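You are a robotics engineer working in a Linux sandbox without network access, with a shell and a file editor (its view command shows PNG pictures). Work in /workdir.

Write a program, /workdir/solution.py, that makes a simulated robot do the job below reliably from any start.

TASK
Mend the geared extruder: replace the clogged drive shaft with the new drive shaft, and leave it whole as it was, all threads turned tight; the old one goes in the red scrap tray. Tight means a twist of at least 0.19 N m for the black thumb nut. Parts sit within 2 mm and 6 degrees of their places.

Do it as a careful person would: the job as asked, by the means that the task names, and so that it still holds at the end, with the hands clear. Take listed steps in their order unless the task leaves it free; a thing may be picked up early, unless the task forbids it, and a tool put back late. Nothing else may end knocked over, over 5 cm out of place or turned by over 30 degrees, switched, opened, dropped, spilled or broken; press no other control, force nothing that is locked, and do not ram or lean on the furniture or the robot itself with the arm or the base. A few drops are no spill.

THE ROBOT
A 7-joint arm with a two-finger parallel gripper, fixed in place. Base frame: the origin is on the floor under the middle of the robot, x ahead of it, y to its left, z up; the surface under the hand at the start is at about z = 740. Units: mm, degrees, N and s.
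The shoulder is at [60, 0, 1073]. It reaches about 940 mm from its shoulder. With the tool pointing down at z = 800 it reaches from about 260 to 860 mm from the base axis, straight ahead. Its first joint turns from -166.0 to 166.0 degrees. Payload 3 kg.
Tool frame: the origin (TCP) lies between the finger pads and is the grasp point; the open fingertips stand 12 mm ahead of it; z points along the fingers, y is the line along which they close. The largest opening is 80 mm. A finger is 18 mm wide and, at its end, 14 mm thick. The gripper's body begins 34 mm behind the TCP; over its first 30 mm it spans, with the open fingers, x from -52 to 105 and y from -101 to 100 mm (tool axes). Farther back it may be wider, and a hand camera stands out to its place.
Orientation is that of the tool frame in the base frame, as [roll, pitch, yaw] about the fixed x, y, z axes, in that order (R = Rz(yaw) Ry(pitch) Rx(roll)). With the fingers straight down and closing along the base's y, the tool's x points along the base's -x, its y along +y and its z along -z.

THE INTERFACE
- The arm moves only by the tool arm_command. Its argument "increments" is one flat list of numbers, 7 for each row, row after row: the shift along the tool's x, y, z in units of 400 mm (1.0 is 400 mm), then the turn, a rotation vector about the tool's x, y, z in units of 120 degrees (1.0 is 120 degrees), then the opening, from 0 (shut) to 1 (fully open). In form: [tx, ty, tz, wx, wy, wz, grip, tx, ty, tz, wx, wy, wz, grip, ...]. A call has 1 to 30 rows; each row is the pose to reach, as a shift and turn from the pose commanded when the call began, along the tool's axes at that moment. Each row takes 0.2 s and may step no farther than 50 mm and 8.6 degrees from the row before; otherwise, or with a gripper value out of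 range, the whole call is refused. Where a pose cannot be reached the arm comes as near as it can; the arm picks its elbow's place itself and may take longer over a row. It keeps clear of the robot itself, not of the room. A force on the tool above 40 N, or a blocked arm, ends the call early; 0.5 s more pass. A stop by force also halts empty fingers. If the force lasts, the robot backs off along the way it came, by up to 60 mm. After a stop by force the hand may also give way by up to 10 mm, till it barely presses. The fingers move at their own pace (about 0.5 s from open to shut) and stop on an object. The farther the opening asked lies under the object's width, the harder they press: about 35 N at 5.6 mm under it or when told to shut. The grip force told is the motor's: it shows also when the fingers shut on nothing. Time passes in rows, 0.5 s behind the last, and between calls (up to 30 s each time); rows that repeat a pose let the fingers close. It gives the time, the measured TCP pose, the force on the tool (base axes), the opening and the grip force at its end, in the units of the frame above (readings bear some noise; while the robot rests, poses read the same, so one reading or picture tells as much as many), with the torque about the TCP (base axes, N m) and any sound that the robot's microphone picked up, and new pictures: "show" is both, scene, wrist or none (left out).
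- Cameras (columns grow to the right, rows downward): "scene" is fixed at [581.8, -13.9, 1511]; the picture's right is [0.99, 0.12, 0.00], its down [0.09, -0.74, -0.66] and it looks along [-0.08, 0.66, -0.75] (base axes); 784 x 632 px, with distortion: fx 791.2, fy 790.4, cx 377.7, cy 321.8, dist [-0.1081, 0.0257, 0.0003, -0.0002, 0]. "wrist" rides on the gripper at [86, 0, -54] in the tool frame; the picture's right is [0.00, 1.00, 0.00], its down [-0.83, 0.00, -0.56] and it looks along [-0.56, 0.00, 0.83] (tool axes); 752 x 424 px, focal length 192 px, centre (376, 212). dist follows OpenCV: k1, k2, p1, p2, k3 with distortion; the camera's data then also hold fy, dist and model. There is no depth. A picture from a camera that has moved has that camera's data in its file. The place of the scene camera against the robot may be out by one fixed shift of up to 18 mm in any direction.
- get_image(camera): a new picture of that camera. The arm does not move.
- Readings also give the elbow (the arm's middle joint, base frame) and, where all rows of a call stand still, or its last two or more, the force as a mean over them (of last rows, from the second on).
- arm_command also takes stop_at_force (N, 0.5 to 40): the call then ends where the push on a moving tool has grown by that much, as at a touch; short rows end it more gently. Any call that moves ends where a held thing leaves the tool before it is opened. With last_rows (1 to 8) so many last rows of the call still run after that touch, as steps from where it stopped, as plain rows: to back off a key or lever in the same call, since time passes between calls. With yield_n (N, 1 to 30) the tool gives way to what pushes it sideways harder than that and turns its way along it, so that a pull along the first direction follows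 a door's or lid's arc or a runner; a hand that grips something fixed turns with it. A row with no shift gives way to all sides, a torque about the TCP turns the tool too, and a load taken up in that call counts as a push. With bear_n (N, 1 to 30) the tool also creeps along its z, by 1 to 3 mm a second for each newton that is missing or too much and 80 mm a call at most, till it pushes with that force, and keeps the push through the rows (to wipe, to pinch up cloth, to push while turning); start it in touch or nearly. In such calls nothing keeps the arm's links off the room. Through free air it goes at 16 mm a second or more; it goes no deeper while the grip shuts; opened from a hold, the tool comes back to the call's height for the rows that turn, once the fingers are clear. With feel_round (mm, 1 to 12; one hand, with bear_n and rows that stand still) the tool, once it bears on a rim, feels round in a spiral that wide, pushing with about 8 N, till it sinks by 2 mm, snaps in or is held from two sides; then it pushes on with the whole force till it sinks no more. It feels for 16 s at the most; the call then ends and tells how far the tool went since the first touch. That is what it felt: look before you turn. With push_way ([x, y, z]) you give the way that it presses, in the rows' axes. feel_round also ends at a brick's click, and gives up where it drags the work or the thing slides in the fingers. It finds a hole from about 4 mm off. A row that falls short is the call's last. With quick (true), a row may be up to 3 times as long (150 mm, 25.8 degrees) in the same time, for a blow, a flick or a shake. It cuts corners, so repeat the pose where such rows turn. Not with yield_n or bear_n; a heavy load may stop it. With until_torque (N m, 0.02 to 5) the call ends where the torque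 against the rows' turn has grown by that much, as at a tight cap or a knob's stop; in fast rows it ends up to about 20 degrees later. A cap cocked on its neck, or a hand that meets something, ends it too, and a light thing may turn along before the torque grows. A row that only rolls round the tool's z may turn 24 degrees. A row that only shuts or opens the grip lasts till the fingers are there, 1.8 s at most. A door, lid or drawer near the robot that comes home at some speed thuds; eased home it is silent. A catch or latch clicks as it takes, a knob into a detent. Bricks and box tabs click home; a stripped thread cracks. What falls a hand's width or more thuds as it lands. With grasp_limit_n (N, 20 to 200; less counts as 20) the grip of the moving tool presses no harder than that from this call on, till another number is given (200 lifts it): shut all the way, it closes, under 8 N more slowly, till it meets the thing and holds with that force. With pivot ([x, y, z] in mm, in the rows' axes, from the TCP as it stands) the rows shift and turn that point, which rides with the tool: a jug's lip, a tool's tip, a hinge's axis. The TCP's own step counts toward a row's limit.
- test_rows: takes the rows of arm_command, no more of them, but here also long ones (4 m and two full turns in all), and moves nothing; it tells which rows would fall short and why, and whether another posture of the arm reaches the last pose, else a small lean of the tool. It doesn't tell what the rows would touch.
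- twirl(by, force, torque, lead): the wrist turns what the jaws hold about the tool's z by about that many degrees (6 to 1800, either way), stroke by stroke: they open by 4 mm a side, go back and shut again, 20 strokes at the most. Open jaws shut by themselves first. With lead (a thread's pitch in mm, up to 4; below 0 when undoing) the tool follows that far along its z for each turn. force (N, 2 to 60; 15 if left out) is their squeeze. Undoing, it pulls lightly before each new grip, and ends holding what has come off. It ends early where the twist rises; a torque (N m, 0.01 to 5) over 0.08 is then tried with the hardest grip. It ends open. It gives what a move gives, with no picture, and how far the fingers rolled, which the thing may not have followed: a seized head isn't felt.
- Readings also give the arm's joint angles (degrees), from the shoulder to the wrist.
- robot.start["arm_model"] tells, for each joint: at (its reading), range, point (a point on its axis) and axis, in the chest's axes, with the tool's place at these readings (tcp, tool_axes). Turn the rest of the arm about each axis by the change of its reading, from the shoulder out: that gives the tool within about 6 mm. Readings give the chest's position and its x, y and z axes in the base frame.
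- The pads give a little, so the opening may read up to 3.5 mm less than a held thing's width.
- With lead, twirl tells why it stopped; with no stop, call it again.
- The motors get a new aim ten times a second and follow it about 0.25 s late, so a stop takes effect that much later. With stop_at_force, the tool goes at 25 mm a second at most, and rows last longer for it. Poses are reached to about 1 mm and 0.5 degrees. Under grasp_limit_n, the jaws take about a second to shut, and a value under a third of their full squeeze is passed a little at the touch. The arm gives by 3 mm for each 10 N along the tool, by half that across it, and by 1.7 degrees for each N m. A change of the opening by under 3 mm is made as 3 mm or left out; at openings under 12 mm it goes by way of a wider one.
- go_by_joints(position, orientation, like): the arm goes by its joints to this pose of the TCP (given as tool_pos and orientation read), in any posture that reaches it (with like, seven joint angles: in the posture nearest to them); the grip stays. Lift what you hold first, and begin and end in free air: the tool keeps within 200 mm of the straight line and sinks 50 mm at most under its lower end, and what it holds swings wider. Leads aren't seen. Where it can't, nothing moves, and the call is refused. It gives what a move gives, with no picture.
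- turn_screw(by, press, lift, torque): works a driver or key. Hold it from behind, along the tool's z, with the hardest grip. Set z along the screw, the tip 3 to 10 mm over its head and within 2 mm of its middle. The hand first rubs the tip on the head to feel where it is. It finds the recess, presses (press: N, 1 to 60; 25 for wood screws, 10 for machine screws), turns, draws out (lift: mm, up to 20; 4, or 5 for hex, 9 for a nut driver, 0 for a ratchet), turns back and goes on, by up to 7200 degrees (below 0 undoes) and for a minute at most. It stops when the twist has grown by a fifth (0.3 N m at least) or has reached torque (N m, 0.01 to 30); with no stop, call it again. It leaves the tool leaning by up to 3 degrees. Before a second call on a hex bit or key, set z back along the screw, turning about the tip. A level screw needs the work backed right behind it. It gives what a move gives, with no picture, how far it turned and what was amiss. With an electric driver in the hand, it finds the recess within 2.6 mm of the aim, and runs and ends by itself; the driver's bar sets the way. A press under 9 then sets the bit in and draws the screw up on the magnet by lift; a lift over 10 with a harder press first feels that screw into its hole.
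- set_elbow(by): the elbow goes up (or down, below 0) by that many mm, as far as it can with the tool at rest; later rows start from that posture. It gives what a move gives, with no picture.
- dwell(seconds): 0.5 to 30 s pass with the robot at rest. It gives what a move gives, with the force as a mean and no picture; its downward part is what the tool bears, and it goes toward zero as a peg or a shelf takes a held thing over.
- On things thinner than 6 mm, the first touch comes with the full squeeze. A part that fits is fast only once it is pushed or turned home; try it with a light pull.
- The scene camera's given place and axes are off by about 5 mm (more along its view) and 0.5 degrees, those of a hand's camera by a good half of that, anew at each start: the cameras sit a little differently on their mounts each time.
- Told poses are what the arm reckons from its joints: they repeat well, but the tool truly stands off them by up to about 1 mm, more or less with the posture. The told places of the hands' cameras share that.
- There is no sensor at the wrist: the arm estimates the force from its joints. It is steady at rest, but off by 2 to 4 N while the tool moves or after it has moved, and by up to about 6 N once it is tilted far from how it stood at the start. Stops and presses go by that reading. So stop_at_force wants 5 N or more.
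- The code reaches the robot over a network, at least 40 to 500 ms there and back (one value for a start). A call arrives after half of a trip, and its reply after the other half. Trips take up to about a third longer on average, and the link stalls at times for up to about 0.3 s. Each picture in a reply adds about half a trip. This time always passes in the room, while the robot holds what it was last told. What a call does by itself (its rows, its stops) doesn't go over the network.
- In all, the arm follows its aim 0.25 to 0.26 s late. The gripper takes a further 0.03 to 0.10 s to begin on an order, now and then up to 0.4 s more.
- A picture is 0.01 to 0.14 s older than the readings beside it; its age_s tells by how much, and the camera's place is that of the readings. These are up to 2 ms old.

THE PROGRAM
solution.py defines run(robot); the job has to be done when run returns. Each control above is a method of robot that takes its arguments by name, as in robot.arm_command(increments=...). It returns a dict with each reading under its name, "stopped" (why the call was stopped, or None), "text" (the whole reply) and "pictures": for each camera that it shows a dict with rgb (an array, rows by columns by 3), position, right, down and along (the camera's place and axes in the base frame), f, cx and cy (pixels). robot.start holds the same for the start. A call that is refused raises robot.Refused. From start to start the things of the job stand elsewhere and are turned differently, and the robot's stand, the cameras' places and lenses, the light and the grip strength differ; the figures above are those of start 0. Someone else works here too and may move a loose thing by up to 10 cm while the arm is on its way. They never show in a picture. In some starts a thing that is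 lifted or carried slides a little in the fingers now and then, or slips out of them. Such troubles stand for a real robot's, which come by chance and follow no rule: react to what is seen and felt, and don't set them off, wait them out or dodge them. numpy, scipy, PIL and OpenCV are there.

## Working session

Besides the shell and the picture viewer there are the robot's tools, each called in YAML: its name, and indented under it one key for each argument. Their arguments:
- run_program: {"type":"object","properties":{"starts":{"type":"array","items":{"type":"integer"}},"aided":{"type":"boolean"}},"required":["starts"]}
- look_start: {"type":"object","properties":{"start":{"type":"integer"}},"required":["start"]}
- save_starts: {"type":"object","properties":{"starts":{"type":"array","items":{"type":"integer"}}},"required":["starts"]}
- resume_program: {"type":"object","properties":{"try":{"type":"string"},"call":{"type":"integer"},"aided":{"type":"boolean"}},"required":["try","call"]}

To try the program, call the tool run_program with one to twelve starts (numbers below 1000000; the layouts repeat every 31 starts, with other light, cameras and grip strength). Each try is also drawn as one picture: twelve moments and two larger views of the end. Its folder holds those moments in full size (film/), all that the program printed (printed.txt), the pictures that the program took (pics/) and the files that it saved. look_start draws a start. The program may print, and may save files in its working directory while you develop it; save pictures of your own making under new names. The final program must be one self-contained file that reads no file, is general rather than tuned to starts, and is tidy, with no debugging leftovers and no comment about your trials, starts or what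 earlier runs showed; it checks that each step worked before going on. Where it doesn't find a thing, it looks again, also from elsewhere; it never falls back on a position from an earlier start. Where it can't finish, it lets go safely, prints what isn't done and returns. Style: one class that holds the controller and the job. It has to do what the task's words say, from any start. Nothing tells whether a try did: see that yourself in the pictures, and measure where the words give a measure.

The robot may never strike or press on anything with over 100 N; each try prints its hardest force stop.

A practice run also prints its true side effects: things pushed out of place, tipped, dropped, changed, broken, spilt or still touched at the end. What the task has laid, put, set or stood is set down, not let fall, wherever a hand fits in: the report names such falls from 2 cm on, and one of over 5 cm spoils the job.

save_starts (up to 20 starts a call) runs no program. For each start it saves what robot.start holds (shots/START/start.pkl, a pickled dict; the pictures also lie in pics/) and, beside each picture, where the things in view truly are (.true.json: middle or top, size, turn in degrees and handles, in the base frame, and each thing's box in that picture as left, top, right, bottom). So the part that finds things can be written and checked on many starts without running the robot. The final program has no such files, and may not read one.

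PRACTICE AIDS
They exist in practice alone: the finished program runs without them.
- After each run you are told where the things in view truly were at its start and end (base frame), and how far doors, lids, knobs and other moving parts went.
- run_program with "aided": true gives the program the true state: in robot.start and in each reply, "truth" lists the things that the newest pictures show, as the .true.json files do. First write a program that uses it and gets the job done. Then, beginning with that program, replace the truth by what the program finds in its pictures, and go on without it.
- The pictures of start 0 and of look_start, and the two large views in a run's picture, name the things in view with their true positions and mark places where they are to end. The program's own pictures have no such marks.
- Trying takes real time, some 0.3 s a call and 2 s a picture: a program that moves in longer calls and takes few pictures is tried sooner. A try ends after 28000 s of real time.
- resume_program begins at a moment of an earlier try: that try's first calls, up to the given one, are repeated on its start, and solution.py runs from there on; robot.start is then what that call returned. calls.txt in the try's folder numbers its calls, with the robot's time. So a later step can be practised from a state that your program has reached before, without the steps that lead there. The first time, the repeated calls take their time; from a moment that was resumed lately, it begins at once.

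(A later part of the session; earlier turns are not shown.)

```bash
cd /workdir; cat src/a_*.py src/b_*.py
```

```text
"""Replace the clogged drive shaft of the geared extruder.

Lengths are in mm and angles in degrees. Poses are 4 x 4 matrices in the base frame. The
extruder's own frame lies on the table under the drive shaft, with x toward the hot end and
y toward the motor. Each loose part's frame lies in the middle of its underside.
"""
from contextlib import suppress
from dataclasses import dataclass
from functools import cache
from itertools import dropwhile, islice, product
from types import SimpleNamespace

import cv2
import numpy as np
from numpy.linalg import inv, norm
from scipy.optimize import least_squares
from scipy.spatial.transform import Rotation
from scipy.stats import gmean

LIGHT, YELLOW, GREEN, RED, CLOGGED, ANY = range(6)
UP = np.array([0.0, 0.0, 1.0])
DOWN = np.diag([-1.0, 1.0, -1.0, 1.0])
TABLE_HEIGHT = 740.0
TIGHT_TWIST = 0.35
HOVER = 36.0
SPARE_OPENING = 14.0


# ---------------------------------------------------------------- poses

def shift(x=0.0, y=0.0, z=0.0):
    pose = np.eye(4)
    pose[:3, 3] = x, y, z
    return pose


def turn(x=0.0, y=0.0, z=0.0):
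    """The pose that turns by this rotation vector."""
    pose = np.eye(4)
    pose[:3, :3] = Rotation.from_rotvec([x, y, z], degrees=True).as_matrix()
    return pose


def apply(pose, points):
    return np.asarray(points, float) @ pose[:3, :3].T + pose[:3, 3]


def rotvec(pose):
    return Rotation.from_matrix(pose[:3, :3]).as_rotvec(degrees=True)


def bearing(vector):
    return np.degrees(np.arctan2(vector[1], vector[0]))


def wrap(angle, period=360.0):
    return (angle + period / 2) % period - period / 2


def lean(pose):
    """How far the pose's z axis leans from straight up."""
    return np.degrees(np.arccos(np.clip(pose[2, 2], -1, 1)))


def grid(xs, ys, zs=(0,)):
    return np.array(list(product(xs, ys, zs)), float)


# ---------------------------------------------------------------- shapes

def circle(radius, x=0.0, y=0.0, corners=20, start=0.0):
    angles = np.radians(start + np.arange(corners) * 360 / corners)
    return np.c_[x + radius * np.cos(angles), y + radius * np.sin(angles)]


def box(x0, x1, y0, y1, radius=0.0):
    """A rectangle's outline, anticlockwise, with rounded corners."""
    middles = [(x1 - radius, y1 - radius), (x0 + radius, y1 - radius),
               (x0 + radius, y0 + radius), (x1 - radius, y0 + radius)]
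    if not radius:
        return np.array(middles, float)
    return np.vstack([circle(radius, x, y, 12, 90 * i)[:4] for i, (x, y) in enumerate(middles)])


def cogs(count, root, tip, profile, start=0.0):
    """A toothed outline. The profile gives a tooth's corners as (part of a pitch, at the tip)."""
    corners = [(start + (i + at) * 360 / count, tip if out else root)
               for i in range(count) for at, out in profile]
    return np.vstack([circle(radius, corners=1, start=angle) for angle, radius in corners])


def sides(outline, spacing):
    """Points along an outline at z = 0, with the way it runs and its outward normal there."""
    rows = []
    for a, b in zip(outline, np.roll(outline, -1, 0)):
        count = max(1, round(norm(b - a) / spacing))
        x, y = (b - a) / norm(b - a)
        rows += [[*(a + (b - a) * (i + 0.5) / count), 0, x, y, 0, y, -x, 0] for i in range(count)]
    return np.array(rows)


def shape(edges=(), solids=(), skin=(), spots=()):
    """What is known of a thing's form.

    edges: rows of point, tangent, the normals of the two faces that meet there, colour channel,
        contrast (+1: more of the colour inside, -1: less, 0: either), whether it is a marking,
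        and the size of the detail that it belongs to
    solids: convex bodies, each as rows of outward normal and offset
    skin: points on the surface
    spots: rows of a point, a colour channel (LIGHT stands for black) and whether it shows there
    """
    return SimpleNamespace(edges=np.reshape(edges, (-1, 16)), solids=list(solids),
                           skin=np.reshape(skin, (-1, 3)), spots=np.reshape(spots, (-1, 5)))


def edge_rows(points, tangents, first, second, *labels):
    columns = [np.broadcast_to(v, points.shape) for v in (points, tangents, first, second)]
    return np.hstack(columns + [np.tile(labels, (len(points), 1))])


def marking(outline, z, channel, contrast, facing=1, detail=np.inf):
    """An outline on a flat face that looks up (facing 1) or down (-1)."""
    at, way, out = np.split(sides(outline, 5), 3, axis=1)
    return shape(edge_rows(at + z * UP, way, facing * UP, out, channel, contrast, 1, detail))


def prism(outline, z0, z1, channel=None, contrast=0, spacing=6.0):
    """A convex body. With a channel, its silhouette is looked for in pictures."""
    at, way, out = np.split(sides(outline, spacing), 3, axis=1)
    normals = sides(outline, np.inf)[:, 6:]
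    corners = np.c_[outline, np.zeros(len(outline))]
    planes = np.vstack([np.c_[normals, np.sum(normals * corners, 1)], [*UP, z1], [*-UP, -z0]])
    count = max(1, round((z1 - z0) / min(spacing, 4)))
    rim, middle = np.vstack([at, corners]), corners.mean(0)
    skin = [rim + z * UP for z in np.linspace(z0, z1, count // 3 + 2)]
    skin += [middle + (at[::2] - middle) * part + z1 * UP for part in (0.2, 0.6)]
    edges = []
    if channel is not None:
        edges = [edge_rows(at + z * UP, way, side * UP, out, channel, contrast, 0, np.inf)
                 for z, side in ((z0, -1), (z1, 1))]
        edges += [edge_rows(corners + z * UP, UP, np.roll(normals, 1, 0), normals,
                            channel, contrast, 0, np.inf)
                  for z in z0 + (np.arange(count) + 0.5) * (z1 - z0) / count]
    return shape(np.vstack(edges) if edges else (), [planes], np.vstack(skin))


def spots(channel, points, shows=True):
    return shape(spots=[[*point, channel, shows] for point in points])


def join(*shapes):
    return shape(np.vstack([s.edges for s in shapes]), [body for s in shapes for body in s.solids],
                 np.vstack([s.skin for s in shapes]), np.vstack([s.spots for s in shapes]))


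def placed(thing, pose):
    """The shape as it stands at a pose."""
    rotation = pose[:3, :3]
    edges, colours = thing.edges.copy(), thing.spots.copy()
    edges[:, :12] = (edges[:, :12].reshape(-1, 3) @ rotation.T).reshape(-1, 12)
    edges[:, :3] += pose[:3, 3]
    colours[:, :3] = apply(pose, colours[:, :3])
    solids = [np.c_[body[:, :3] @ rotation.T, body[:, 3] + body[:, :3] @ rotation.T @ pose[:3, 3]]
              for body in thing.solids]
    return shape(edges, solids, apply(pose, thing.skin), colours)


def hidden(points, eye, solids):
    """Which points a solid hides from the eye."""
    planes, firsts = np.vstack(solids), np.cumsum([0] + [len(body) for body in solids[:-1]])
    rate = planes[:, :3] @ (points - eye).T
    reach = (planes[:, 3] - 0.3 - planes[:, :3] @ eye)[:, None] / np.where(rate, rate, 1e-9)
    enters = np.maximum.reduceat(np.where(rate < 0, reach, 0), firsts)
    leaves = np.minimum.reduceat(np.where(rate < 0, 1, reach), firsts)
    return (enters < leaves).any(0)


def gaps(points, solids):
    """About how far each point lies outside the nearest solid."""
    planes, firsts = np.vstack(solids), np.cumsum([0] + [len(body) for body in solids[:-1]])
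    return np.maximum.reduceat(planes[:, :3] @ points.T - planes[:, 3:], firsts).min(0)


def gap(first, second):
    """About how far two shapes are apart."""
    return min(gaps(first.skin, second.solids).min(), gaps(second.skin, first.solids).min())


def lowest(thing, pose):
    return apply(pose, thing.skin)[:, 2].min()


# ---------------------------------------------------------------- the things of the job

GEAR = join(
    prism(circle(30), 0, 11.4),
    prism(circle(11), 11.4, 25, LIGHT),
    marking(circle(11), 25, LIGHT, 0),
    marking(circle(3.8, corners=12), 0, ANY, 0, facing=-1),
    *[marking(cogs(39, 28.3, 31.9, [(-0.33, 0), (-0.11, 1), (0.11, 1), (0.33, 0)], 90),
              z, LIGHT, 1, facing, detail=2.3) for z, facing in ((11.4, 1), (0, -1))],
    *[marking(circle(5.86, x, y, 14), z, LIGHT, -1, facing)
      for x, y in circle(19.35, 0, 0, 6, 30) for z, facing in ((11.4, 1), (0, -1))])

NUT = join(
    shape(prism(cogs(12, 12.3, 13.5, [(-0.41, 0), (-0.08, 1), (0.08, 1), (0.41, 0)]),
                4.9, 14.7, LIGHT, -1, spacing=10).edges),
    prism(circle(12.7), 4.9, 14.7),
    prism(circle(8), 0, 4.9),
    marking(circle(4.95, corners=16), 14.7, YELLOW, 1),
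    marking(circle(8, corners=16), 0, ANY, 0, facing=-1),
    marking(circle(2.7, corners=12), 0, ANY, 0, facing=-1),
    spots(LIGHT, np.c_[circle(8.5, corners=6), np.full(6, 12)]))

COVER = join(
    prism(box(-76, 76, -15.9, 15.9, 9), 0.8, 9.4, GREEN, 1),
    *[marking(circle(radius), 10, GREEN, contrast, detail=2)
      for radius, contrast in ((10.65, -1), (9.05, 1), (5.55, -1))],
    *[marking(circle(3.6, x, corners=12), 10, GREEN, -1, detail=5) for x in (-61.5, 61.5)],
    spots(GREEN, grid((20, -20, -45, 45), (-6, 6), (8,))))

# The new shaft's hob is brass all over; the old one's is partly covered by the pink clog.
NEW_SHAFT, OLD_SHAFT = (join(
    prism(circle(3.95, corners=12), 0, 9.9, ANY, spacing=3),
    prism(circle(8.9, corners=24), 9.9, 27.8, colour, 1, spacing=3),
    prism(circle(3.9, corners=24), 27.8, 69, ANY, spacing=3),
    spots(colour, [(0, 0, 19), *grid((-4, 4), (-4, 4), (13, 25))]),
    spots(colour, [*grid([0], [0], (45, 55, 65)), *grid((-12, 12), (-12, 12), (19,))], False))
    for colour in (YELLOW, CLOGGED))

TRAY = join(
    shape(prism(box(-39, 39, -58.5, 58.5, 6), 0, 27, RED, 1).edges),
    prism(box(-39, 39, -58.5, 58.5), 0, 3),
    *[prism(box(x, x + 3, -58.5, 58.5), 0, 27) for x in (-39, 36)],
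    *[prism(box(-39, 39, y, y + 3), 0, 27) for y in (-58.5, 55.5)],
    spots(RED, grid((-25, 25), (-45, 0, 45), (15,))))

# Base plate, block, idler, motor, pinion, hot end, and the two pillars with their studs.
BODY = join(
    prism(box(-84.5, 84.5, -44.3, 69.4), 0, 7.4, LIGHT, -1, spacing=10),
    prism(box(-76, 76, -34, 16), 7, 25),
    prism(circle(11, 0, -22, 8), 25, 38),
    prism(box(-21, 21, 19, 61), 7, 55),
    prism(circle(9.5, 0, 40.5, 8), 55, 76),
    prism(box(76, 126, -12, 12), 0, 45),
    prism(box(-106, -76, -10, 10), 0, 8),
    *[prism(box(x, x + 26, -25, 16), 25, 46) for x in (-76, 50)],
    *[prism(circle(3, x, corners=6), 46, 67) for x in (-61.5, 61.5)])

WHOLE = join(BODY, placed(GEAR, shift(z=56)), placed(COVER, shift(z=46)),
             *[placed(NUT, shift(x, 0, 56)) for x in (-61.5, 61.5)],
             shape(solids=placed(OLD_SHAFT, shift(z=16)).solids))
WHOLE.spots = spots(GREEN, grid((-43, 43), (-8, 8), (54,))).spots

# The instruction card leans back behind the motor. The hand keeps in front of its whole plane.
CARD = placed(shape(marking(box(-210, 210, 0, 282), 0, LIGHT, 1).edges,
                    prism(box(-600, 600, 0, 300), -200, 0, spacing=600).solids), turn(x=70))

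# Where loose things may lie, in the extruder's frame.
BENCH = (-300, 262, -315, 220)


@cache
def fingers(opening, margin=0.0):
    """The fingers and the gripper's body in the tool frame, with a margin round them."""
    half, side = opening / 2, margin / 2
    return join(prism(box(-32 - margin, 32 + margin, -101 - margin, 101 + margin), -110, margin - 34),
                *[prism(box(-9 - side, 9 + side, *sorted((way * half, way * (half + thick + side)))),
                        z0, z1)
                  for way in (-1, 1) for thick, z0, z1 in ((15, -4, 12), (25, -34, -4))])


@cache
def hand(opening, margin):
    """The fingers, the body, the camera and the wrist."""
    return join(fingers(opening, margin),
                prism(box(-52 - margin, 105 + margin, -24 - margin, 24 + margin), -110, margin - 45),
                prism(circle(55 + margin, corners=8), -260, -110, spacing=25))


def grips(width, x, heights, yaws, tilts=(0,), backs=(0,)):
    """Ways to grip a part: their cost, the tool's pose in the part's frame and the part's width."""
    return [(4 * heights.index(z) + abs(tilt) + back,
             turn(z=yaw) @ shift(x, 0, z) @ DOWN @ turn(y=tilt) @ shift(z=-back), width)
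            for z, yaw, tilt, back in product(heights, yaws, tilts, backs)]


def tumbles(tilts, step, yaws=(0,), least=0.01):
    """Attitudes that lean by these tilts, to all sides in steps of about so many degrees."""
    return [turn(z=way) @ turn(y=tilt) @ turn(z=yaw) for tilt, yaw in product(tilts, yaws)
            for way in np.arange(0, 360, step / max(np.sin(np.radians(tilt)), least))]


@dataclass(eq=False)
class Thing:
    """A loose thing."""
    name: str
    form: SimpleNamespace
    period: int = 0                 # the turn about its z after which it is the same; 0 if round
    clarity: float = 0.65           # the score that it usually gets in a picture
    seat: np.ndarray = None         # its place in the extruder's frame
    perches: tuple = (0,)           # the heights at which it can rest on or over its seat
    rests: tuple = ()               # how else than upright it can lie on the table
    tumbles: tuple = ()             # how it can lie after a fall
    holds: tuple = ()               # how it can be gripped
    pose: np.ndarray = None         # where it was last seen
    lost: bool = False              # whether it has to be looked for
    home: bool = False              # whether it is fitted and checked


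def make_gear():
    around = range(0, 360, 15)
    return Thing("big gear", GEAR, 120, seat=shift(z=56), perches=(0, 19),
                 tumbles=tumbles((1, 15, 30, 150, 165, 179), 15, (0, 15, 30, 45)),
                 holds=grips(22, 0, (25,), around, (0, 15, -15))
                 + grips(63, 0, (5,), around, (127, 140, 153), (0, 4)))


def make_nut(side, x):
    around = range(0, 360, 15)
    return Thing(f"{side} thumb nut", NUT, 30, seat=shift(x, 0, 56), perches=(0, 6),
                 tumbles=tumbles((1, 30, 60, 90, 120, 150, 179), 30),
                 holds=grips(27, 0, (14, 17), around)
                 + grips(27, 0, (10,), around, (20, -20, 40, -40, 63, 76, 90, -76, 115), (4, 8))
                 + grips(27, 0, (-1.5,), around, (153, 160, 170)))


def make_cover():
    return Thing("bearing cover", COVER, 180, seat=shift(z=46),
                 tumbles=tumbles((1, 7, 14, 21), 6, least=1) + tumbles((15, 30), 6, (90,), least=1),
                 holds=grips(32, 36, (13,), (0, 180), (0, 15, -15)))


def make_shaft(kind, form):
    around = range(0, 360, 15)
    return Thing(f"{kind} drive shaft", form, clarity=0.45, seat=shift(z=16),
                 rests=[shift(-26, 0, 9) @ turn(y=90)], tumbles=tumbles(range(1, 112, 10), 10),
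                 holds=grips(7.5, 0, (56, 61, 48), around, (0, 8, -8, 16, -16, 24, -24))
                 + grips(7.5, 0, (56, 44), around, (45, -45, 63, 76, 90, -63, -76), (0, 4, 8)))


class ExtruderMender:
    """The controller and the job.

    An InterruptedError is a mishap after which a step is tried again; a RuntimeError ends the job.
    """

    def __init__(self, robot):
        self.robot = robot
        self.shoulder = np.add(robot.start["chest position"], robot.start["arm_model"]["point"][0])
        self.mount = np.zeros(6)
        self.frame = self.held = self.grip = self.width = None
        self.failed_grips = []
        self.jaws = 80.0
        self.note(robot.start)
        self.aim = self.tool

        self.gear, self.cover = make_gear(), make_cover()
        self.nuts = [make_nut("left", -61.5), make_nut("right", 61.5)]
        self.old, self.new = make_shaft("clogged", OLD_SHAFT), make_shaft("new", NEW_SHAFT)
        self.tray, self.card = Thing("scrap tray", TRAY, 180, perches=()), Thing("card", CARD)
        self.things = [self.gear, *self.nuts, self.cover, self.old, self.new, self.tray, self.card]
```

```bash
cd /workdir; cat src/c_*.py src/d_*.py
```

```text
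    # ------------------------------------------------------------ pictures

    def view(self, picture, tool=None):
        """A picture with its camera, split into brightness and four colour channels."""
        told = np.eye(4)
        told[:3] = np.transpose([picture[key] for key in ("right", "down", "along", "position")])
        rgb = cv2.GaussianBlur(picture["rgb"].astype(np.float32), (0, 0), 0.6)
        logs = np.log(rgb + 8)
        sample = logs[::4, ::4].reshape(-1, 3)
        logs -= np.median(sample - sample.mean(1, keepdims=True), 0) + np.median(sample)
        r, g, b = cv2.split(logs)
        yellow = np.minimum(r, g) - b - np.maximum(g - r, 0)
        colours = cv2.merge([logs.max(2), np.clip(yellow, 0.1, 0.7),
                             np.clip(g - np.maximum(r, b), 0.05, 0.5),
                             np.clip(r - np.maximum(g, b), 0.35, 1.0),
                             np.clip(np.maximum(np.minimum(r, b) - g, yellow / 2), 0.05, 0.3)])
        return SimpleNamespace(
            told=told, tool=tool, rgb=rgb, colours=colours, slopes={}, dist=picture.get("dist"),
            focus=np.array([picture["f"], picture.get("fy", picture["f"])]),
            centre=np.array([picture["cx"], picture["cy"]]) - 0.5,
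            size=np.array(rgb.shape[1::-1]),
            blocks=[] if tool is None else placed(fingers(round(self.opening)), tool).solids)

    def look(self, camera="wrist"):
        picture = self.robot.get_image(camera=camera)["pictures"][camera]
        return self.view(picture, self.tool if camera == "wrist" else None)

    def camera(self, view, mount=None):
        """The camera's pose. The wrist camera's is corrected by how it really sits on the hand."""
        if view.tool is None:
            return view.told
        mount = self.mount if mount is None else mount
        return shift(*view.tool[:3, :3] @ mount[:3]) @ view.told @ turn(*mount[3:])

    def project(self, view, points, mount=None):
        camera = self.camera(view, mount)
        local = (points - camera[:3, 3]) @ camera[:3, :3]
        xy = local[..., :2] / np.maximum(local[..., 2:], 1)
        if view.dist is not None:
            square = np.minimum((xy * xy).sum(-1, keepdims=True), 1)
            xy = xy * (1 + view.dist[0] * square + view.dist[1] * square ** 2)
        return xy * view.focus + view.centre

    def outline(self, form, pose, view, others, finest):
        """The edges that should show, without detail of under so many pixels.

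        Gives their points, outward normals in the picture, channels and contrasts.
        """
        thing, eye = placed(form, pose), self.camera(view)[:3, 3]
        edges = thing.edges
        rays, at = eye - edges[:, :3], self.project(view, edges[:, :3])
        first, second = ((rays * edges[:, i:i + 3]).sum(1) > 0 for i in (6, 9))
        edges = edges[np.where(edges[:, 14] > 0, first, first != second)
                      & (edges[:, 15] * view.focus[0] > finest * norm(rays, axis=1))
                      & ((at > 2) & (at < view.size - 3)).all(1)]
        edges = edges[~hidden(edges[:, :3], eye, [*thing.solids, *view.blocks, *others])]
        points = edges[:, :3]
        outward = edges[:, 9:12] + edges[:, 6:9] * (1 - edges[:, 14:15])
        along, out = (self.project(view, points + 0.1 * way) - self.project(view, points)
                      for way in (edges[:, 3:6], outward))
        normals = along[:, ::-1] * [1, -1] / np.maximum(norm(along, axis=1, keepdims=True), 1e-9)
        normals *= np.sign((normals * out).sum(1, keepdims=True))
        return points, normals, edges[:, 12].astype(int), edges[:, 13]

    @staticmethod
    def pixels(view, at):
        """The row and column indices of these places in a picture."""
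        return [np.clip(at[..., i] + 0.5, 0, view.size[i] - 1).astype(int) for i in (1, 0)]

    def agreement(self, view, at, normals, channels, contrasts, blur):
        """How well the picture's edges at these places lie as expected, from 0 to 1."""
        if blur not in view.slopes:
            smooth = cv2.GaussianBlur(view.colours, (0, 0), blur)
            slope = np.stack([np.gradient(smooth, axis=1), np.gradient(smooth, axis=0)], -1)
            steepest = norm(slope, axis=-1).argmax(-1)[..., None, None]
            slope = np.concatenate([slope, np.take_along_axis(slope, steepest, 2)], 2)
            slope /= np.sqrt((slope ** 2).sum(-1, keepdims=True) + (0.04 / (blur + 0.5)) ** 2)
            slope[[0, -1]] = slope[:, [0, -1]] = 0
            view.slopes[blur] = slope
        rise = np.einsum("...i,...i", view.slopes[blur][(*self.pixels(view, at), channels)], normals)
        return np.square(rise * rise) * (rise * contrasts <= 0)

    def tinted(self, form, pose, offsets, views):
        """For each shift of a pose, whether two pictures (or the only one) have its colour there."""
        if not len(form.spots):
            return np.ones(len(offsets), bool)
        channels, wanted = form.spots[:, 3].astype(int), form.spots[:, 4] > 0
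        least, votes = np.array([-0.3, 0.2, 0.12, 0.5, 0.1])[channels], 0
        for view in views:
            at = self.project(view, apply(pose, form.spots[:, :3]) + offsets[:, None])
            shows = (view.colours[(*self.pixels(view, at), channels)] > least) != (channels == LIGHT)
            shows &= ((at > 0) & (at < view.size)).all(-1)
            votes += (shows[:, wanted].mean(1) > 0.3) & (shows[:, ~wanted].sum(1) < 3)
        return votes >= min(2, len(views))

    def search(self, form, poses, offsets, views, others, blur):
        """Try each pose at each shift. Gives the best of every 40 mm tile, best first."""
        tiles = np.unique(np.rint(offsets / 40), axis=0, return_inverse=True)[1].ravel()
        found = []
        for pose in poses:
            likely = self.tinted(form, pose, offsets, views)
            for tile in np.unique(tiles[likely]):
                group = offsets[likely & (tiles == tile)]
                middle, worth = group.mean(0), 0
                for view in views:
                    edges = self.outline(form, shift(*middle) @ pose, view, others, 6 * blur)
                    points, *looks = (column[::len(column) // 120 + 1] for column in edges)
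                    at = self.project(view, points + (group - middle)[:, None])
                    worth += self.agreement(view, at, *looks, blur).sum(1) / (len(points) + 10)
                found.append((worth.max(), shift(*group[worth.argmax()]) @ pose))
        return [pose for _, pose in sorted(found, key=lambda item: -item[0])]

    def matches(self, form, pose, view, others, reach):
        """Pair the expected edge points with the picture's edges within so many pixels.

        Gives the points in the thing's frame, their normals, where they are seen, weights and channels.
        """
        points, normals, *looks = self.outline(form, pose, view, others, 1.4 * reach)
        if not len(points):
            return points, normals, normals, np.zeros(0), looks[0]
        steps = np.arange(-reach - 1, reach + 1.01, 0.5)
        expected = self.project(view, points)
        at = expected + steps[:, None, None] * normals
        profile = cv2.remap(view.rgb, at.astype(np.float32), None, cv2.INTER_CUBIC,
                            borderMode=cv2.BORDER_REPLICATE)
        rise = norm(profile[2:] - profile[:-2], axis=2)
        agree = self.agreement(view, at[2:-2], normals, *looks, 0.7)
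        agree *= (rise[1:-1] >= rise[2:]) & (rise[1:-1] > rise[:-2]) & (agree > 0.15)
        best = (agree * np.sqrt(rise[1:-1]) * np.exp(-0.5 * (steps[2:-2, None] / reach) ** 2)).argmax(0)
        each = np.arange(len(points))
        a, b, c = (rise[best + i, each] for i in range(3))
        off = steps[best + 2] + np.clip(0.25 * (a - c) / np.minimum(a - 2 * b + c, -1e-6), -0.5, 0.5)
        seen = expected + off[:, None] * normals
        return apply(inv(pose), points), normals, seen, agree[best, each], looks[0]

    def fit(self, form, pose, views, others, slack, axes=None, reaches=(4, 2.5, 1.5)):
        """Bring a thing's edges onto those in the pictures. Gives a score from 0 to 1 and the pose.

        slack: how far the pose may be off along and about the axes (six values), and optionally
            how far the wrist camera's mount may be (six more), which is then corrected too
        """
        axes = shift(*pose[:3, 3]) if axes is None else axes
        slack, start, mount = np.r_[slack, np.zeros(12 - len(slack))], pose, self.mount

        def unpack(guess):
            change = np.zeros(12)
            change[slack > 0] = guess * slack[slack > 0]
            moved = axes @ shift(*change[:3]) @ turn(*change[3:6]) @ inv(axes) @ start
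            return moved, mount + change[6:]

        def misses(guess):
            moved, fitted = unpack(guess)
            return np.concatenate([((self.project(view, apply(moved, points), fitted) - seen) * normals).sum(1)
                                   for view, (points, normals, seen, *_) in zip(views, pairs)])

        def cost(guess):
            scaled = weights * misses(guess) / (reach / 4)
            return np.r_[reach / 4 * np.sign(scaled) * np.sqrt(np.log1p(scaled ** 2)), 0.7 * guess]

        guess = np.zeros(np.count_nonzero(slack))
        for reach in reaches:
            pairs = [self.matches(form, pose, view, others, reach) for view in views]
            weights, channels = (np.concatenate([pair[i] for pair in pairs]) for i in (3, 4))
            guess = least_squares(cost, guess, max_nfev=15).x
            pose, self.mount = unpack(guess)
        counts = np.bincount(channels, minlength=1)
        scores = np.bincount(channels, weights * np.exp(-misses(guess) ** 2), 1) / (counts + 5)
        return (gmean(scores[counts > 4] + 0.01) if counts.max() > 20 else 0.0), pose

    # ------------------------------------------------------------ moving

    def note(self, reply):
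        """Keep the readings of a reply, and notice when the held part is gone."""
        self.tool = shift(*reply["tool_pos"])
        self.tool[:3, :3] = Rotation.from_euler("xyz", reply["orientation"], degrees=True).as_matrix()
        self.opening, self.stopped = reply["opening"], reply["stopped"] or ""
        self.last_joint = reply["joint angles"][-1]
        if self.held:
            part = self.held
            part.pose = self.tool @ inv(self.grip)
            if "left the tool" in self.stopped or self.opening < self.width / 3:
                self.held, part.lost = None, True
                raise InterruptedError(f"the {part.name} slipped out of the fingers")

    def order(self, control, aim=None, **arguments):
        """Call a control. The next rows start from its aim, or from where it ended short of that."""
        reply = getattr(self.robot, control)(**arguments)
        try:
            self.note(reply)
        finally:
            reached = aim is not None and not self.stopped and "out of reach" not in reply["text"]
            self.aim = aim if reached else self.tool
        return reply

    def rows(self, poses):
        steps = [inv(self.aim) @ pose for pose in poses]
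        return [float(value) for step in steps
                for value in (*step[:3, 3] / 400, *rotvec(step) / 120, self.jaws / 80)]

    def azimuth(self, pose):
        return bearing(pose[:3, 3] - self.shoulder)

    def roll(self, pose):
        """About how the arm's last joint stands with the tool at this pose."""
        return wrap(self.azimuth(pose) - bearing(pose[:2, 1]) + 135) - 45

    def stretch(self, pose):
        """How long the arm is with the tool at this pose. It can't be over 807 mm."""
        wrist = pose[:3, 3] - 210 * pose[:3, 2] - self.shoulder
        along = wrist @ pose[:3, 2]
        return np.hypot(along, norm(wrist - along * pose[:3, 2]) - 88) + 88

    def path(self, start, goal, step):
        """Poses along the straight line, kept in reach and turning as the last joint allows."""
        roll = self.last_joint + wrap(self.roll(start) - self.last_joint)
        swing = wrap(self.azimuth(goal) - self.azimuth(start)) - self.roll(goal) + roll
        swing = wrap(swing) if abs(wrap(swing)) < 20 else swing
        tilt = rotvec(inv(start) @ turn(z=-swing) @ goal)
        line = goal[:3, 3] - start[:3, 3]
        count = int(max(norm(line) / step, (abs(swing) + norm(tilt)) / 7.5)) + 1
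        poses = []
        for share in np.arange(1, count + 1) / count:
            pose = turn(z=swing * share) @ start @ turn(*tilt * share)
            pose[:3, 3] = start[:3, 3] + line * share
            pose[:3, 3] -= max(0, self.stretch(pose) - 800) * turn(z=self.azimuth(pose))[:3, 0]
            poses.append(pose)
        return poses

    def follow(self, goal, step, **options):
        """Go straight toward a pose until it is reached or the arm stops short of it."""
        poses = self.path(self.aim, goal, step)
        for first in range(0, len(poses), 22):
            rows = poses[first:first + 22]
            self.order("arm_command", rows[-1], increments=self.rows(rows + rows[-1:]), **options)
            if self.aim is not rows[-1]:
                return

    def move(self, goal):
        """Go straight to a pose through free air."""
        if np.allclose(goal, self.aim, atol=1e-3):
            return
        self.follow(goal, 25 if self.held else 40)
        if self.stopped or norm(self.tool[:3, 3] - goal[:3, 3]) > 4:
            raise InterruptedError(self.stopped or "the arm fell short of a pose")

    def lower(self, goal, force=7):
        """Go down gently as far as a pose or a touch. Gives how far above the pose it ended."""
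        self.follow(goal, 3, stop_at_force=force)
        return self.tool[2, 3] - goal[2, 3]

    def rise(self, height):
        self.move(shift(z=height) @ self.aim)

    def set_jaws(self, opening):
        self.jaws = opening
        self.order("arm_command", self.aim, increments=self.rows([self.aim] * 3))

    def release(self):
        self.held = None
        self.set_jaws(self.width + SPARE_OPENING)

    # ------------------------------------------------------------ planning

    def surroundings(self, without=None):
        """The extruder and the loose things where they were last seen, but for the held one."""
        return join(placed(BODY, self.frame),
                    *[placed(thing.form, thing.pose) for thing in self.things
                      if thing.pose is not None and thing is not without and thing is not self.held])

    def is_free(self, tool, others, opening, margin, room=0.0):
        """Whether the hand keeps a margin to everything, and the held part this much room."""
        mine = hand(round(opening), margin)
        if lowest(mine, tool) < self.frame[2, 3] or gap(placed(mine, tool), others) < 0:
            return False
        return not (self.held and room) or gap(placed(self.held.form, tool @ inv(self.grip)), others) > room

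    def in_reach(self, tool):
        """Whether the wrist is neither too far out nor too near, nor turned to the end."""
        return 290 < self.stretch(tool) < 790 and -196 < self.roll(tool) < 105

    def joints_allow(self, tool):
        """For a pose that leans much, ask the robot whether its joints go that far."""
        if lean(tool @ DOWN) < 20:
            return True
        poses = self.path(self.aim, tool, 40)
        rows = self.rows(poses[::-1][::len(poses) // 30 + 1][::-1])
        return "every row is in reach" in self.robot.test_rows(increments=rows)["text"]

    def choose(self, options, target=None, room=0.0):
        """The best of some options (cost, tool pose, opening) that is in reach and has room."""
        others, ranked, refused = self.surroundings(target), [], set()
        for index, (cost, pose, _) in enumerate(options):
            if self.in_reach(pose):
                roll = self.roll(pose)
                cost += lean(pose @ DOWN) / 2 + abs(roll) / 15 + abs(roll - self.last_joint) / 20
                ranked += [(cost + 50 / margin, margin, index) for margin in (10, 5, 2)]
        for _, margin, index in sorted(ranked):
            _, pose, opening = options[index]
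            if index not in refused and self.is_free(pose, others, opening, margin, room):
                if self.joints_allow(pose):
                    return pose, opening
                refused.add(index)
        raise RuntimeError("no pose of the hand is both in reach and clear")

    def clear_height(self, poses, others):
        """By how much these poses have to be raised to pass over everything."""
        sway = 0.1 * norm(self.held.form.skin - self.grip[:3, 3], axis=1).max() if self.held else 0
        height = 0
        for pose in poses:
            while height < 200 and not self.is_free(shift(z=height) @ pose, others,
                                                    self.opening, 5, 5 + sway):
                height += 5
        return height

    def travel(self, goal):
        """Go up, across and down to a pose, no higher than is needed."""
        level = max(self.aim[2, 3], goal[2, 3])
        start, end = (shift(z=level - pose[2, 3]) @ pose for pose in (self.aim, goal))
        over = shift(z=self.clear_height([start] + self.path(start, end, 12), self.surroundings()))
        for pose in (over @ start, over @ end, goal):
            self.move(pose)

    def upright(self, x, y, z, yaw=0):
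        """The tool pointing down at a place in the extruder's frame, its camera to the front."""
        return self.frame @ shift(x, y, z) @ turn(z=90 + yaw) @ DOWN

    def outward(self, azimuth, radius, height):
        """The tool pointing down at a place round the shoulder, its camera to the robot."""
        return shift(*self.shoulder[:2]) @ turn(z=azimuth) @ shift(radius, 0, height) @ DOWN

    def swing(self, goal, like):
        """Go to a pose by the joints, in a posture like this one. False if that is refused."""
        try:
            self.order("go_by_joints", position=goal[:3, 3].tolist(), like=[float(q) for q in like],
                       orientation=Rotation.from_matrix(goal[:3, :3]).as_euler("xyz", True).tolist())
        except self.robot.Refused:
            return False
        return True

    def unhook(self):
        """Get the forearm out from behind the stand's mast: swing back, fold, turn and unfold."""
        behind = (self.azimuth(self.tool) + more for more in (20, 35, 50, 65))
        if not any(self.swing(self.outward(azimuth, 400, 1100),
                              [min(azimuth, 160), -30, max(azimuth - 160, 0), 140, 0, 65, 0])
                   for azimuth in behind):
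            raise RuntimeError("the arm can't leave its posture")
        fold = [(400, 1100), (380, 1250), (300, 1350), (200, 1380), (130, 1380), (90, 1380)]
        stops = [(170, *fold[0])] + [(180, *place) for place in fold]
        stops += [(azimuth, *fold[-1]) for azimuth in range(160, 79, -20)]
        for stop in stops + [(80, 200, 1380), (80, 300, 1300), (80, 400, 1100)]:
            self.follow(self.outward(*stop), 40)

    def swing_to(self, goal):
        """Go to a pose high over the table and take the ordinary posture, elbow up."""
        like = [self.azimuth(goal), 0, 0, 110, 0, 70, 0]
        if not self.swing(goal, like):
            self.unhook()
            if not self.swing(goal, like):
                raise RuntimeError("the arm can't get to the extruder")
```

```bash
cd /workdir; cat src/e_*.py src/f_*.py
```

```text
    # ------------------------------------------------------------ finding things

    def spot_extruder(self, view):
        """Look for the whole extruder anywhere in reach. Gives its frame, or None."""
        cells = grid(np.arange(-900, 960, 4), np.arange(-900, 900, 4), [TABLE_HEIGHT])
        cells = cells[np.abs(norm((cells - self.shoulder)[:, :2], axis=1) - 600) < 300]
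        found = self.search(WHOLE, [turn(z=yaw) for yaw in range(0, 360, 8)], cells, [view], [], 2)
        fits = [self.fit(WHOLE, pose, [view], [], (8, 8, 8, 1, 1, 4), reaches=(6, 4, 2.5, 1.5))
                for pose in found[:6]]
        score, pose = max(fits, key=lambda item: item[0], default=(0, None))
        if score < 0.3:
            return None
        # Only the base plate tells the front from the back.
        score, pose = max((self.fit(BODY, way, [view], placed(WHOLE, way).solids, (1, 1, 0, 0, 0, 0.5))
                           for way in (pose, pose @ turn(z=180))), key=lambda item: item[0])
        return shift(*pose[:2, 3], TABLE_HEIGHT) @ turn(z=bearing(pose[:2, 0])) if score > 0.3 else None

    def find_extruder(self):
        """Find the extruder with the scene camera, or else by looking round with the hand's."""
        self.frame = self.spot_extruder(self.view(self.robot.start["pictures"]["scene"]))
        first = self.azimuth(self.tool)
        azimuths = sorted(range(-120, 121, 40), key=lambda azimuth: abs(azimuth - first))
        for azimuth, camera in product(azimuths, ("wrist", "scene")):
            if self.frame is not None:
                return
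            self.swing_to(self.outward(azimuth, 520, TABLE_HEIGHT + 310))
            self.frame = self.spot_extruder(self.look(camera))
        raise RuntimeError("the extruder isn't to be seen")

    def measure_extruder(self):
        """Fix the extruder's frame and the wrist camera's mount from several views and a touch."""
        reach = norm((self.frame[:3, 3] - self.shoulder)[:2])
        self.swing_to(self.outward(self.azimuth(self.frame), reach - 170, TABLE_HEIGHT + 260))
        self.rise(-70)
        views = [self.look()]
        near = grid(np.arange(-45, 45, 2.5), np.arange(-45, 45, 2.5))
        found = self.search(WHOLE, [self.frame @ turn(z=yaw) for yaw in (-3, 0, 3)], near, views, [], 1.5)
        if not found:
            raise RuntimeError("the hand's camera doesn't see the extruder")
        self.frame = self.fit(WHOLE, found[0], views, [], (5, 5, 0, 0, 0, 3))[1]
        for place in ((20, 0, 125, -85), (-20, 0, 125, 85), (0, 20, 125)):
            self.move(self.upright(*place))
            views.append(self.look())
        self.frame = self.fit(WHOLE, self.frame, views, [], (5, 5, 0, 0, 0, 3, 3, 3, 10, 0.5, 0.5, 0.5),
                              reaches=(10, 6, 4, 2.5))[1]
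        self.jaws = 36
        self.move(self.upright(0, 0, 110))
        on_disc = self.upright(0, 0, 79.4)
        self.frame = shift(z=self.lower(shift(z=-15) @ on_disc) - 15) @ self.frame
        if not self.stopped:
            raise RuntimeError("the fingers don't feel the big gear")
        self.rise(HOVER)
        score, self.frame = self.fit(WHOLE, self.frame, views, [], (3, 3, 0, 0, 0, 2, 3, 3, 10, 0.5, 0.5, 0.5),
                                     reaches=(6, 4, 2.5, 1.5))
        if score < 0.4:
            raise RuntimeError("the pictures of the extruder don't agree")
        for part in (self.gear, *self.nuts, self.cover, self.old):
            part.pose = self.frame @ part.seat
        self.find_card(views[1:])
        for thing in (self.tray, self.new):
            score, pose = self.spot(thing, views[1:])
            thing.pose, thing.lost = pose if score > 0.3 else None, score < 0.75

    def find_card(self, views):
        """Find the instruction card, if one stands behind the extruder."""
        behind = grid(range(-150, 151, 10), range(90, 280, 3)) @ self.frame[:3, :3].T
        others = self.surroundings().solids
        found = self.search(CARD, [self.frame @ turn(z=yaw) for yaw in range(-12, 13, 2)],
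                            behind, views[-1:], others, 2)
        score, pose = max((self.fit(CARD, pose, views, others, (10, 5, 0, 0, 0, 2), reaches=(6, 4, 2.5))
                           for pose in found[:6]), key=lambda item: item[0])
        self.card.pose = pose if score > 0.1 else None

    def best_fit(self, thing, poses, views):
        """Refine some guesses of a thing's pose. Gives the best one's score, about 1 if it is
        as good as usual, and the pose. A thing that stands upright stays so, at its height.
        """
        others, fits = self.surroundings(thing).solids, [(0, None)]
        for pose in poses:
            give = 0 if lean(pose) < 0.5 else 4 if len(views) > 1 else 0.5
            slack = (2 + give / 2, 2 + give / 2, give, 2 * give, 2 * give, 4 + give)
            middle = shift(*apply(pose, thing.form.skin.mean(0)))
            fits.append(self.fit(thing.form, pose, views, others, slack, middle, (6, 4, 2.5, 1.5)[give < 1:]))
        score, pose = max(fits, key=lambda item: item[0])
        return score / thing.clarity, pose

    def confirm(self, thing, view):
        """Whether a thing is within a few mm of where it was thought to be; refines its pose."""
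        yaws = range(-16, 15, 4) if thing.period else [0]
        found = self.search(thing.form, [thing.pose @ turn(z=yaw) for yaw in yaws],
                            grid(range(-7, 8), range(-7, 8)), [view], self.surroundings(thing).solids, 1)
        score, pose = self.best_fit(thing, [thing.pose] + found[:3], [view])
        thing.lost = score < 0.5
        if not thing.lost:
            thing.pose = pose
        return not thing.lost

    def on_seat(self, part):
        """Whether a part was last seen on or right over its seat."""
        return (part.pose is not None and lean(part.pose) < 10
                and norm((self.frame @ part.seat - part.pose)[:2, 3]) < 4)

    def is_askew(self, part):
        """Whether a part was last seen other than upright on the table or on its seat."""
        return part.pose is not None and (
            lean(part.pose) > 3 or not self.on_seat(part) and part.pose[2, 3] > self.frame[2, 3] + 3)

    def cells(self, views, radius, step, heights):
        """Places on and over the bench, this near to where the hand stood for some pictures."""
        cells = apply(self.frame, grid(np.arange(*BENCH[:2], step), np.arange(*BENCH[2:], step), heights))
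        return cells[norm(cells[:, :2] - views[-1].tool[:2, 3], axis=1) < radius]

    def vacant(self, thing, poses, count):
        """The first so many poses at which a thing wouldn't be largely inside something else."""
        inner, others = (thing.form.skin + thing.form.skin.mean(0)) / 2, self.surroundings(thing).solids
        return list(islice((pose for pose in poses if np.median(gaps(apply(pose, inner), others)) > 0), count))

    def spot(self, thing, views):
        """The score and pose of the best match of a thing that rests on the table or on its seat."""
        turns = [turn(z=yaw) for yaw in range(0, thing.period or 1, 6)]
        poses = turns + [turn(z=yaw) @ rest for rest in thing.rests for yaw in range(0, 360, 8)]
        others = self.surroundings(thing).solids
        found = self.search(thing.form, poses, self.cells(views, 300, 2.5, [0]), views, others, 1.5)
        found = self.vacant(thing, found, 8)
        for height in thing.perches:
            poses = [self.frame @ shift(z=height) @ thing.seat @ pose for pose in turns]
            poses = self.search(thing.form, poses, np.zeros((1, 3)), views, others, 1.5) + poses
            found += self.vacant(thing, poses, 2)
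        return self.best_fit(thing, found, views)

    def spot_fallen(self, part, views):
        """The score and pose of the best match of a part that lies anyhow and at any height."""
        core = shape(spots=part.form.spots[:1])
        centred = shift(*-core.spots[:, :3].sum(0))
        radius, step = (150, 4) if len(core.spots) else (80, 5)
        cells = self.cells(views, radius, step, np.arange(0, 90, step))
        found = self.search(part.form, [pose @ centred for pose in part.tumbles],
                            cells[self.tinted(core, centred, cells, views)], views,
                            self.surroundings(part).solids, 2)
        return self.best_fit(part, self.vacant(part, found, 12), views)

    def survey(self, x, y):
        """Three pictures of a place on the bench, each from another side."""
        views = []
        for yaw in (70, -70, 0):
            stands = product(range(-90, 181, 30), (130, 160), (0, -20, 20), (0, -15))
            self.travel(self.choose([
                (abs(back) / 3 + abs(more), self.upright(x, y - back, z, yaw + more) @ turn(y=tilt), self.jaws)
                for back, z, more, tilt in stands])[0])
            views.append(self.look())
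        return views

    def seek(self, thing):
        """Look for a thing from above: where it last was, then all round the extruder."""
        places = [(0, -100), (0, 110), (-170, -80), (170, -80), (-170, 90), (170, 90), (0, -240)]
        if thing.pose is not None:
            places.insert(0, (inv(self.frame) @ thing.pose)[:2, 3])
        if not self.held:
            self.jaws = 60
        for place in places:
            views = self.survey(*place)
            score, pose = self.spot(thing, views)
            if score < 0.8:
                other_score, other_pose = self.spot_fallen(thing, views)
                if other_score > score + 0.05:
                    score, pose = other_score, other_pose
            if score > 0.62:
                thing.pose, thing.lost = pose, False
                return
        raise RuntimeError(f"the {thing.name} isn't to be seen")

    def check_grip(self):
        """See how the held part sits in the fingers: it may have slid or turned between them."""
        part, view = self.held, self.look()
        offsets = grid(range(-4, 5), [0], range(-8, 21)) @ self.tool[:3, :3].T
        turned = [self.tool @ turn(y=pitch) @ inv(self.grip) @ turn(z=yaw) for pitch in range(-24, 25, 4)
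                  for yaw in (range(0, 30, 6) if part.form is NUT else [0])]
        guesses = [part.pose] + self.search(part.form, turned, offsets, [view], [], 1)[:4]
        slack = (0.5, 0.2, 2, 0.3, 2, 3 if 0 < part.period < 180 else 0)
        fits = [self.fit(part.form, pose, [view], [], slack, self.tool) for pose in guesses]
        score, pose = max(fits, key=lambda item: item[0] + 0.04 * (item is fits[0])
                          - 0.03 * abs((inv(self.tool) @ item[1] @ self.grip)[0, 3]))
        moved = norm(apply(pose, part.form.skin) - apply(part.pose, part.form.skin), axis=1).max()
        if score > 0.25 and (part.period or moved > 2):
            part.pose, self.grip = pose, inv(pose) @ self.tool

    # ------------------------------------------------------------ handling a part

    def approach(self, thing, plan):
        """Hover over a tool pose that is planned from a thing's place, and see that it is there."""
        for _ in range(4):
            goal, before = plan(), thing.pose
            self.travel(shift(z=HOVER) @ goal)
            if self.confirm(thing, self.look()):
                moved = (thing.pose - before)[:3, 3]
                goal = shift(*moved) @ goal if thing.period < 180 else thing.pose @ inv(before) @ goal
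                self.move(shift(z=HOVER) @ goal)
                return goal
            self.seek(thing)
        raise InterruptedError(f"the {thing.name} wasn't where it had been seen")

    def reach_for(self, part):
        """Bring the open fingers round a part. Gives how they will hold it."""
        self.jaws = part.width + SPARE_OPENING
        goal = self.approach(part, lambda: self.choose(
            [(cost, part.pose @ hold) for cost, hold in part.holds], self.jaws, part))
        if self.lower(goal) > 3:
            self.rise(HOVER)
            raise InterruptedError(f"the fingers met something over the {part.name}")
        x, _, z = (inv(goal) @ self.tool)[:3, 3]
        return inv(part.pose) @ goal @ shift(x, 0, z)

    def pick(self, part):
        """Grip a part, unless it is held already. A nut on its stud is unscrewed first."""
        if self.held:
            return
        grip = self.reach_for(part)
        part.home = False
        off = (inv(self.frame) @ part.pose - part.seat)[:3, 3]
        if norm(off) < 1.5:
            part.seat[:3, 3] += off
        if part.form is NUT and self.on_seat(part):
            self.unscrew(part)
        self.set_jaws(0)
        if abs(self.opening - part.width + 1) > 2.5:
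            self.set_jaws(part.width + SPARE_OPENING)
            self.rise(HOVER)
            raise InterruptedError(f"the fingers didn't close on the {part.name}")
        self.held, self.grip = part, grip
        part.pose = self.tool @ inv(grip)

    def unscrew(self, nut):
        for _ in range(6):
            self.order("twirl", by=-1800, force=30, lead=-1)
            if "come off" in self.stopped or "hold nothing" in self.stopped:
                return
        raise RuntimeError(f"the {nut.name} doesn't come off")

    def put_down(self, goal):
        """Lower the held part until it stands, and let go of it."""
        if self.lower(shift(z=-6) @ goal) > 22:
            self.rise(HOVER)
            raise InterruptedError(f"the {self.held.name} met something on its way down")
        self.release()
        self.rise(HOVER)

    def park(self, part):
        """Set a part on a clear spot of the table in front of the extruder."""
        self.pick(part)
        here = inv(self.frame) @ part.pose
        options = [(norm(place - here[:3, 3] * (1, 1, 0)) / 3,
                    self.frame @ shift(*place) @ turn(z=yaw) @ self.grip)
                   for place in grid(range(-180, 181, 20), range(-240, -89, 15))
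                   for yaw in bearing(here[:2, 0]) + np.arange(0, 360, 30)]
        goal = self.choose(options, part.width + SPARE_OPENING, room=28)
        pose = goal @ inv(self.grip)
        self.travel(shift(z=HOVER) @ goal)
        self.check_grip()
        self.move(shift(z=15) @ pose @ self.grip)
        self.put_down(pose @ self.grip)
        part.pose = pose

    def ways_into_tray(self):
        """Tool poses that bring the held shaft onto the tray's floor, the flatter the better."""
        square = turn(z=90 - bearing(self.grip[:2, 1]))
        options = []
        for slant, way, spin in product((90, 75, 60, 45, 35, 0), (70, 90, 110, 250, 270, 290), (0, 180)):
            pose = turn(z=way) @ shift(x=-32 * bool(slant)) @ turn(y=slant) @ turn(z=spin) @ square
            pose = shift(z=4 - apply(pose, OLD_SHAFT.skin)[:, 2].min()) @ pose
            tool = self.tray.pose @ pose @ self.grip
            if lean(tool @ DOWN) < 47:
                options.append((90 - slant + abs(wrap(way - 90, 180)) / 4, tool))
        return options

    def in_tray(self, shaft):
        ends = apply(inv(self.tray.pose) @ shaft.pose, [(0, 0, 0), (0, 0, 69)])
        return (np.abs(ends[:, :2]) < (41, 61)).all()

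    def scrap(self, shaft):
        """Lay the shaft in the tray."""
        self.pick(shaft)
        opening = shaft.width + SPARE_OPENING
        goal = self.approach(self.tray, lambda: self.choose(self.ways_into_tray(), opening))
        pose = goal @ inv(self.grip)
        self.check_grip()
        self.move(shift(z=HOVER) @ pose @ self.grip)
        self.put_down(pose @ self.grip)
        self.seek(shaft)
        if not self.in_tray(shaft):
            raise InterruptedError(f"the {shaft.name} isn't in the tray")

    def present(self, part, height):
        """Bring a part over its seat. Gives the pose that it is to have at this height."""
        self.pick(part)
        seat = self.frame @ shift(z=height) @ part.seat
        options = [(0, seat @ turn(z=yaw) @ self.grip) for yaw in range(0, 360, part.period or 15)]
        goal = self.choose(options, part.width + SPARE_OPENING)
        self.travel(shift(z=self.clear_height([goal], self.surroundings())) @ goal)
        return goal @ inv(self.grip)

    def slide_on(self, pose, depth, sure):
        """From this depth above a pose, lower the held part. True if it came as near as is sure."""
        self.move(shift(z=depth) @ pose @ self.grip)
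        return self.lower(shift(z=-4) @ pose @ self.grip) - 4 < sure

    def insert(self, part, height, depth, sure):
        """Put a part on or into its seat. Where it catches, lift it a little and try it nearby."""
        pose = self.present(part, height)
        nudges = [(0, 0, 0), (0, 0, 0.7), (0, 0, -0.7)]
        nudges += [(x, y, 0) for x, y in (*circle(1.2, corners=6), *circle(2.6, corners=10))]
        for x, y, yaw in nudges:
            self.check_grip()
            nudged = shift(x, y) @ pose @ turn(z=yaw)
            self.move(shift(z=part.pose[2, 3] - pose[2, 3]) @ nudged @ self.grip)
            if self.slide_on(nudged, depth + 5, sure):
                return
            self.rise(4)
            depth = part.pose[2, 3] - pose[2, 3] - 5
        raise InterruptedError(f"the {part.name} doesn't go to its seat")

    def check_seat(self, part, view, height=0):
        """See that a part sits at this height over its seat."""
        seat = self.frame @ shift(z=height) @ part.seat
        part.pose = seat @ turn(z=bearing((inv(seat) @ part.pose)[:2, 0]))
        return self.confirm(part, view) and norm((part.pose - seat)[:2, 3]) < 2.5

    def leave_seated(self, part, height=0):
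        """Let go of the held part and see that it sits where it should. Gives the picture."""
        self.release()
        self.rise(HOVER)
        view = self.look()
        if not self.check_seat(part, view, height):
            raise InterruptedError(f"the {part.name} doesn't sit right")
        part.home = not height
        return view

    def fit_shaft(self, shaft):
        self.insert(shaft, 0, 10, 4.5)
        self.leave_seated(shaft)

    def fit_cover(self, cover):
        """Put the cover over the shaft and the studs, and see that the shaft stands out of it."""
        self.insert(cover, 0, 39, 4)
        view = self.leave_seated(cover)
        rod = spots(GREEN, grid([0], [0], (82, 83, 84, 85)))
        self.new.home = not self.tinted(rod, self.frame, np.zeros((1, 3)), [view]).any()

    def fit_nut(self, nut):
        self.insert(nut, 6, 5, 2.5)
        self.leave_seated(nut, 6)

    def fit_gear(self, gear):
        """Find the turn at which the gear takes the shaft's hexagon, then mesh it with the pinion."""
        pose = self.present(gear, 0)
        yaws = (0, 8.6, 17.1, 25.7, -25.7, -17.1, -8.6)
        for (x, y), yaw in product(((0, 0), (0, 0), *circle(1.3, corners=5)), yaws):
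            if not yaw:
                self.check_grip()
            if self.slide_on(shift(x, y, 19) @ pose @ turn(z=yaw), 14, 3):
                break
            self.rise(pose[2, 3] + 34 - gear.pose[2, 3])
        else:
            raise RuntimeError("the big gear doesn't go onto the shaft")
        if not any(self.slide_on(shift(x, y) @ pose @ turn(z=yaw), 14, 4) for yaw in (0, 2.3, -2.3, 4.6, -4.6)):
            raise RuntimeError("the big gear doesn't mesh")
        self.leave_seated(gear)

    def wrench(self, nut):
        """One slow stroke with the hardest grip. Gives how far the nut is seen to have followed."""
        self.reach_for(nut)
        before = nut.pose
        poses = [self.aim @ turn(z=1.5 * row) for row in range(30)]
        self.jaws = 0
        self.order("arm_command", poses[-1], increments=self.rows(poses), until_torque=2 * TIGHT_TWIST)
        self.set_jaws(nut.width + SPARE_OPENING)
        self.rise(HOVER)
        if not self.check_seat(nut, self.look()):
            raise InterruptedError(f"the {nut.name} hasn't come down onto the cover")
        return abs(wrap(bearing((inv(before) @ nut.pose)[:2, 0]), nut.period))

    def tighten(self, nut):
        """Run a nut down its stud, then wrench it until even the hardest grip leaves it standing."""
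        self.reach_for(nut)
        for _ in range(6):
            self.order("twirl", by=1800, force=30, lead=1, torque=TIGHT_TWIST)
            if "torque asked for" in self.stopped:
                break
        self.rise(HOVER)
        if not self.check_seat(nut, self.look()):
            raise InterruptedError(f"the {nut.name} hasn't come down onto the cover")
        nut.home = any(self.wrench(nut) < 7 and stroke > 0 for stroke in range(5))

    # ------------------------------------------------------------ the job

    def steps(self):
        """What is still to be done, with how and to which part, by where the parts were last seen."""
        stack = [self.new, self.cover, *self.nuts, self.gear]
        missing = list(dropwhile(lambda part: part.home, stack))
        steps = [("take off", self.park, part) for part in missing[:0:-1] if self.on_seat(part)]
        if not self.in_tray(self.old):
            steps.append(("scrap", self.scrap, self.old))
        fits = {id(NEW_SHAFT): self.fit_shaft, id(COVER): self.fit_cover, id(GEAR): self.fit_gear}
        for part in missing:
            if part.form is not NUT:
                steps.append(("fit", fits[id(part.form)], part))
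                continue
            if part is not missing[0] or not self.on_seat(part):
                steps.append(("put on", self.fit_nut, part))
            steps.append(("tighten", self.tighten, part))
        return steps

    def attempt(self, step, part):
        """Do a step. After a mishap, do it again while the part is held, or else find the part."""
        for _ in range(3):
            try:
                return step(part)
            except InterruptedError as mishap:
                print(f"Trying again: {mishap}.")
                if not self.held:
                    with suppress(InterruptedError):
                        self.set_jaws(part.width + SPARE_OPENING)
                        self.seek(part)
                    return
        raise RuntimeError(f"the {part.name} can't be brought to its place")

    def withdraw(self):
        """Set down what is still held and take the hand away."""
        if self.held:
            with suppress(InterruptedError, RuntimeError):
                self.park(self.held)
        with suppress(InterruptedError):
            if self.held:
                self.lower(shift(z=-150) @ self.tool)
                self.release()
        with suppress(InterruptedError):
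            self.rise(max(0, TABLE_HEIGHT + 200 - self.tool[2, 3]))

    def run(self):
        undone = "all of the job"
        try:
            self.find_extruder()
            self.measure_extruder()
            for _ in range(40):
                steps = self.steps()
                if not steps:
                    print("The extruder is mended.")
                    break
                undone = "; ".join(f"{what} the {part.name}" for what, _, part in steps)
                self.attempt(*steps[0][1:])
            else:
                raise RuntimeError("too many mishaps")
        except (InterruptedError, RuntimeError, self.robot.Refused) as trouble:
            print(f"Giving up: {trouble}. Not done: {undone}.")
        self.withdraw()


def run(robot):
    ExtruderMender(robot).run()
```

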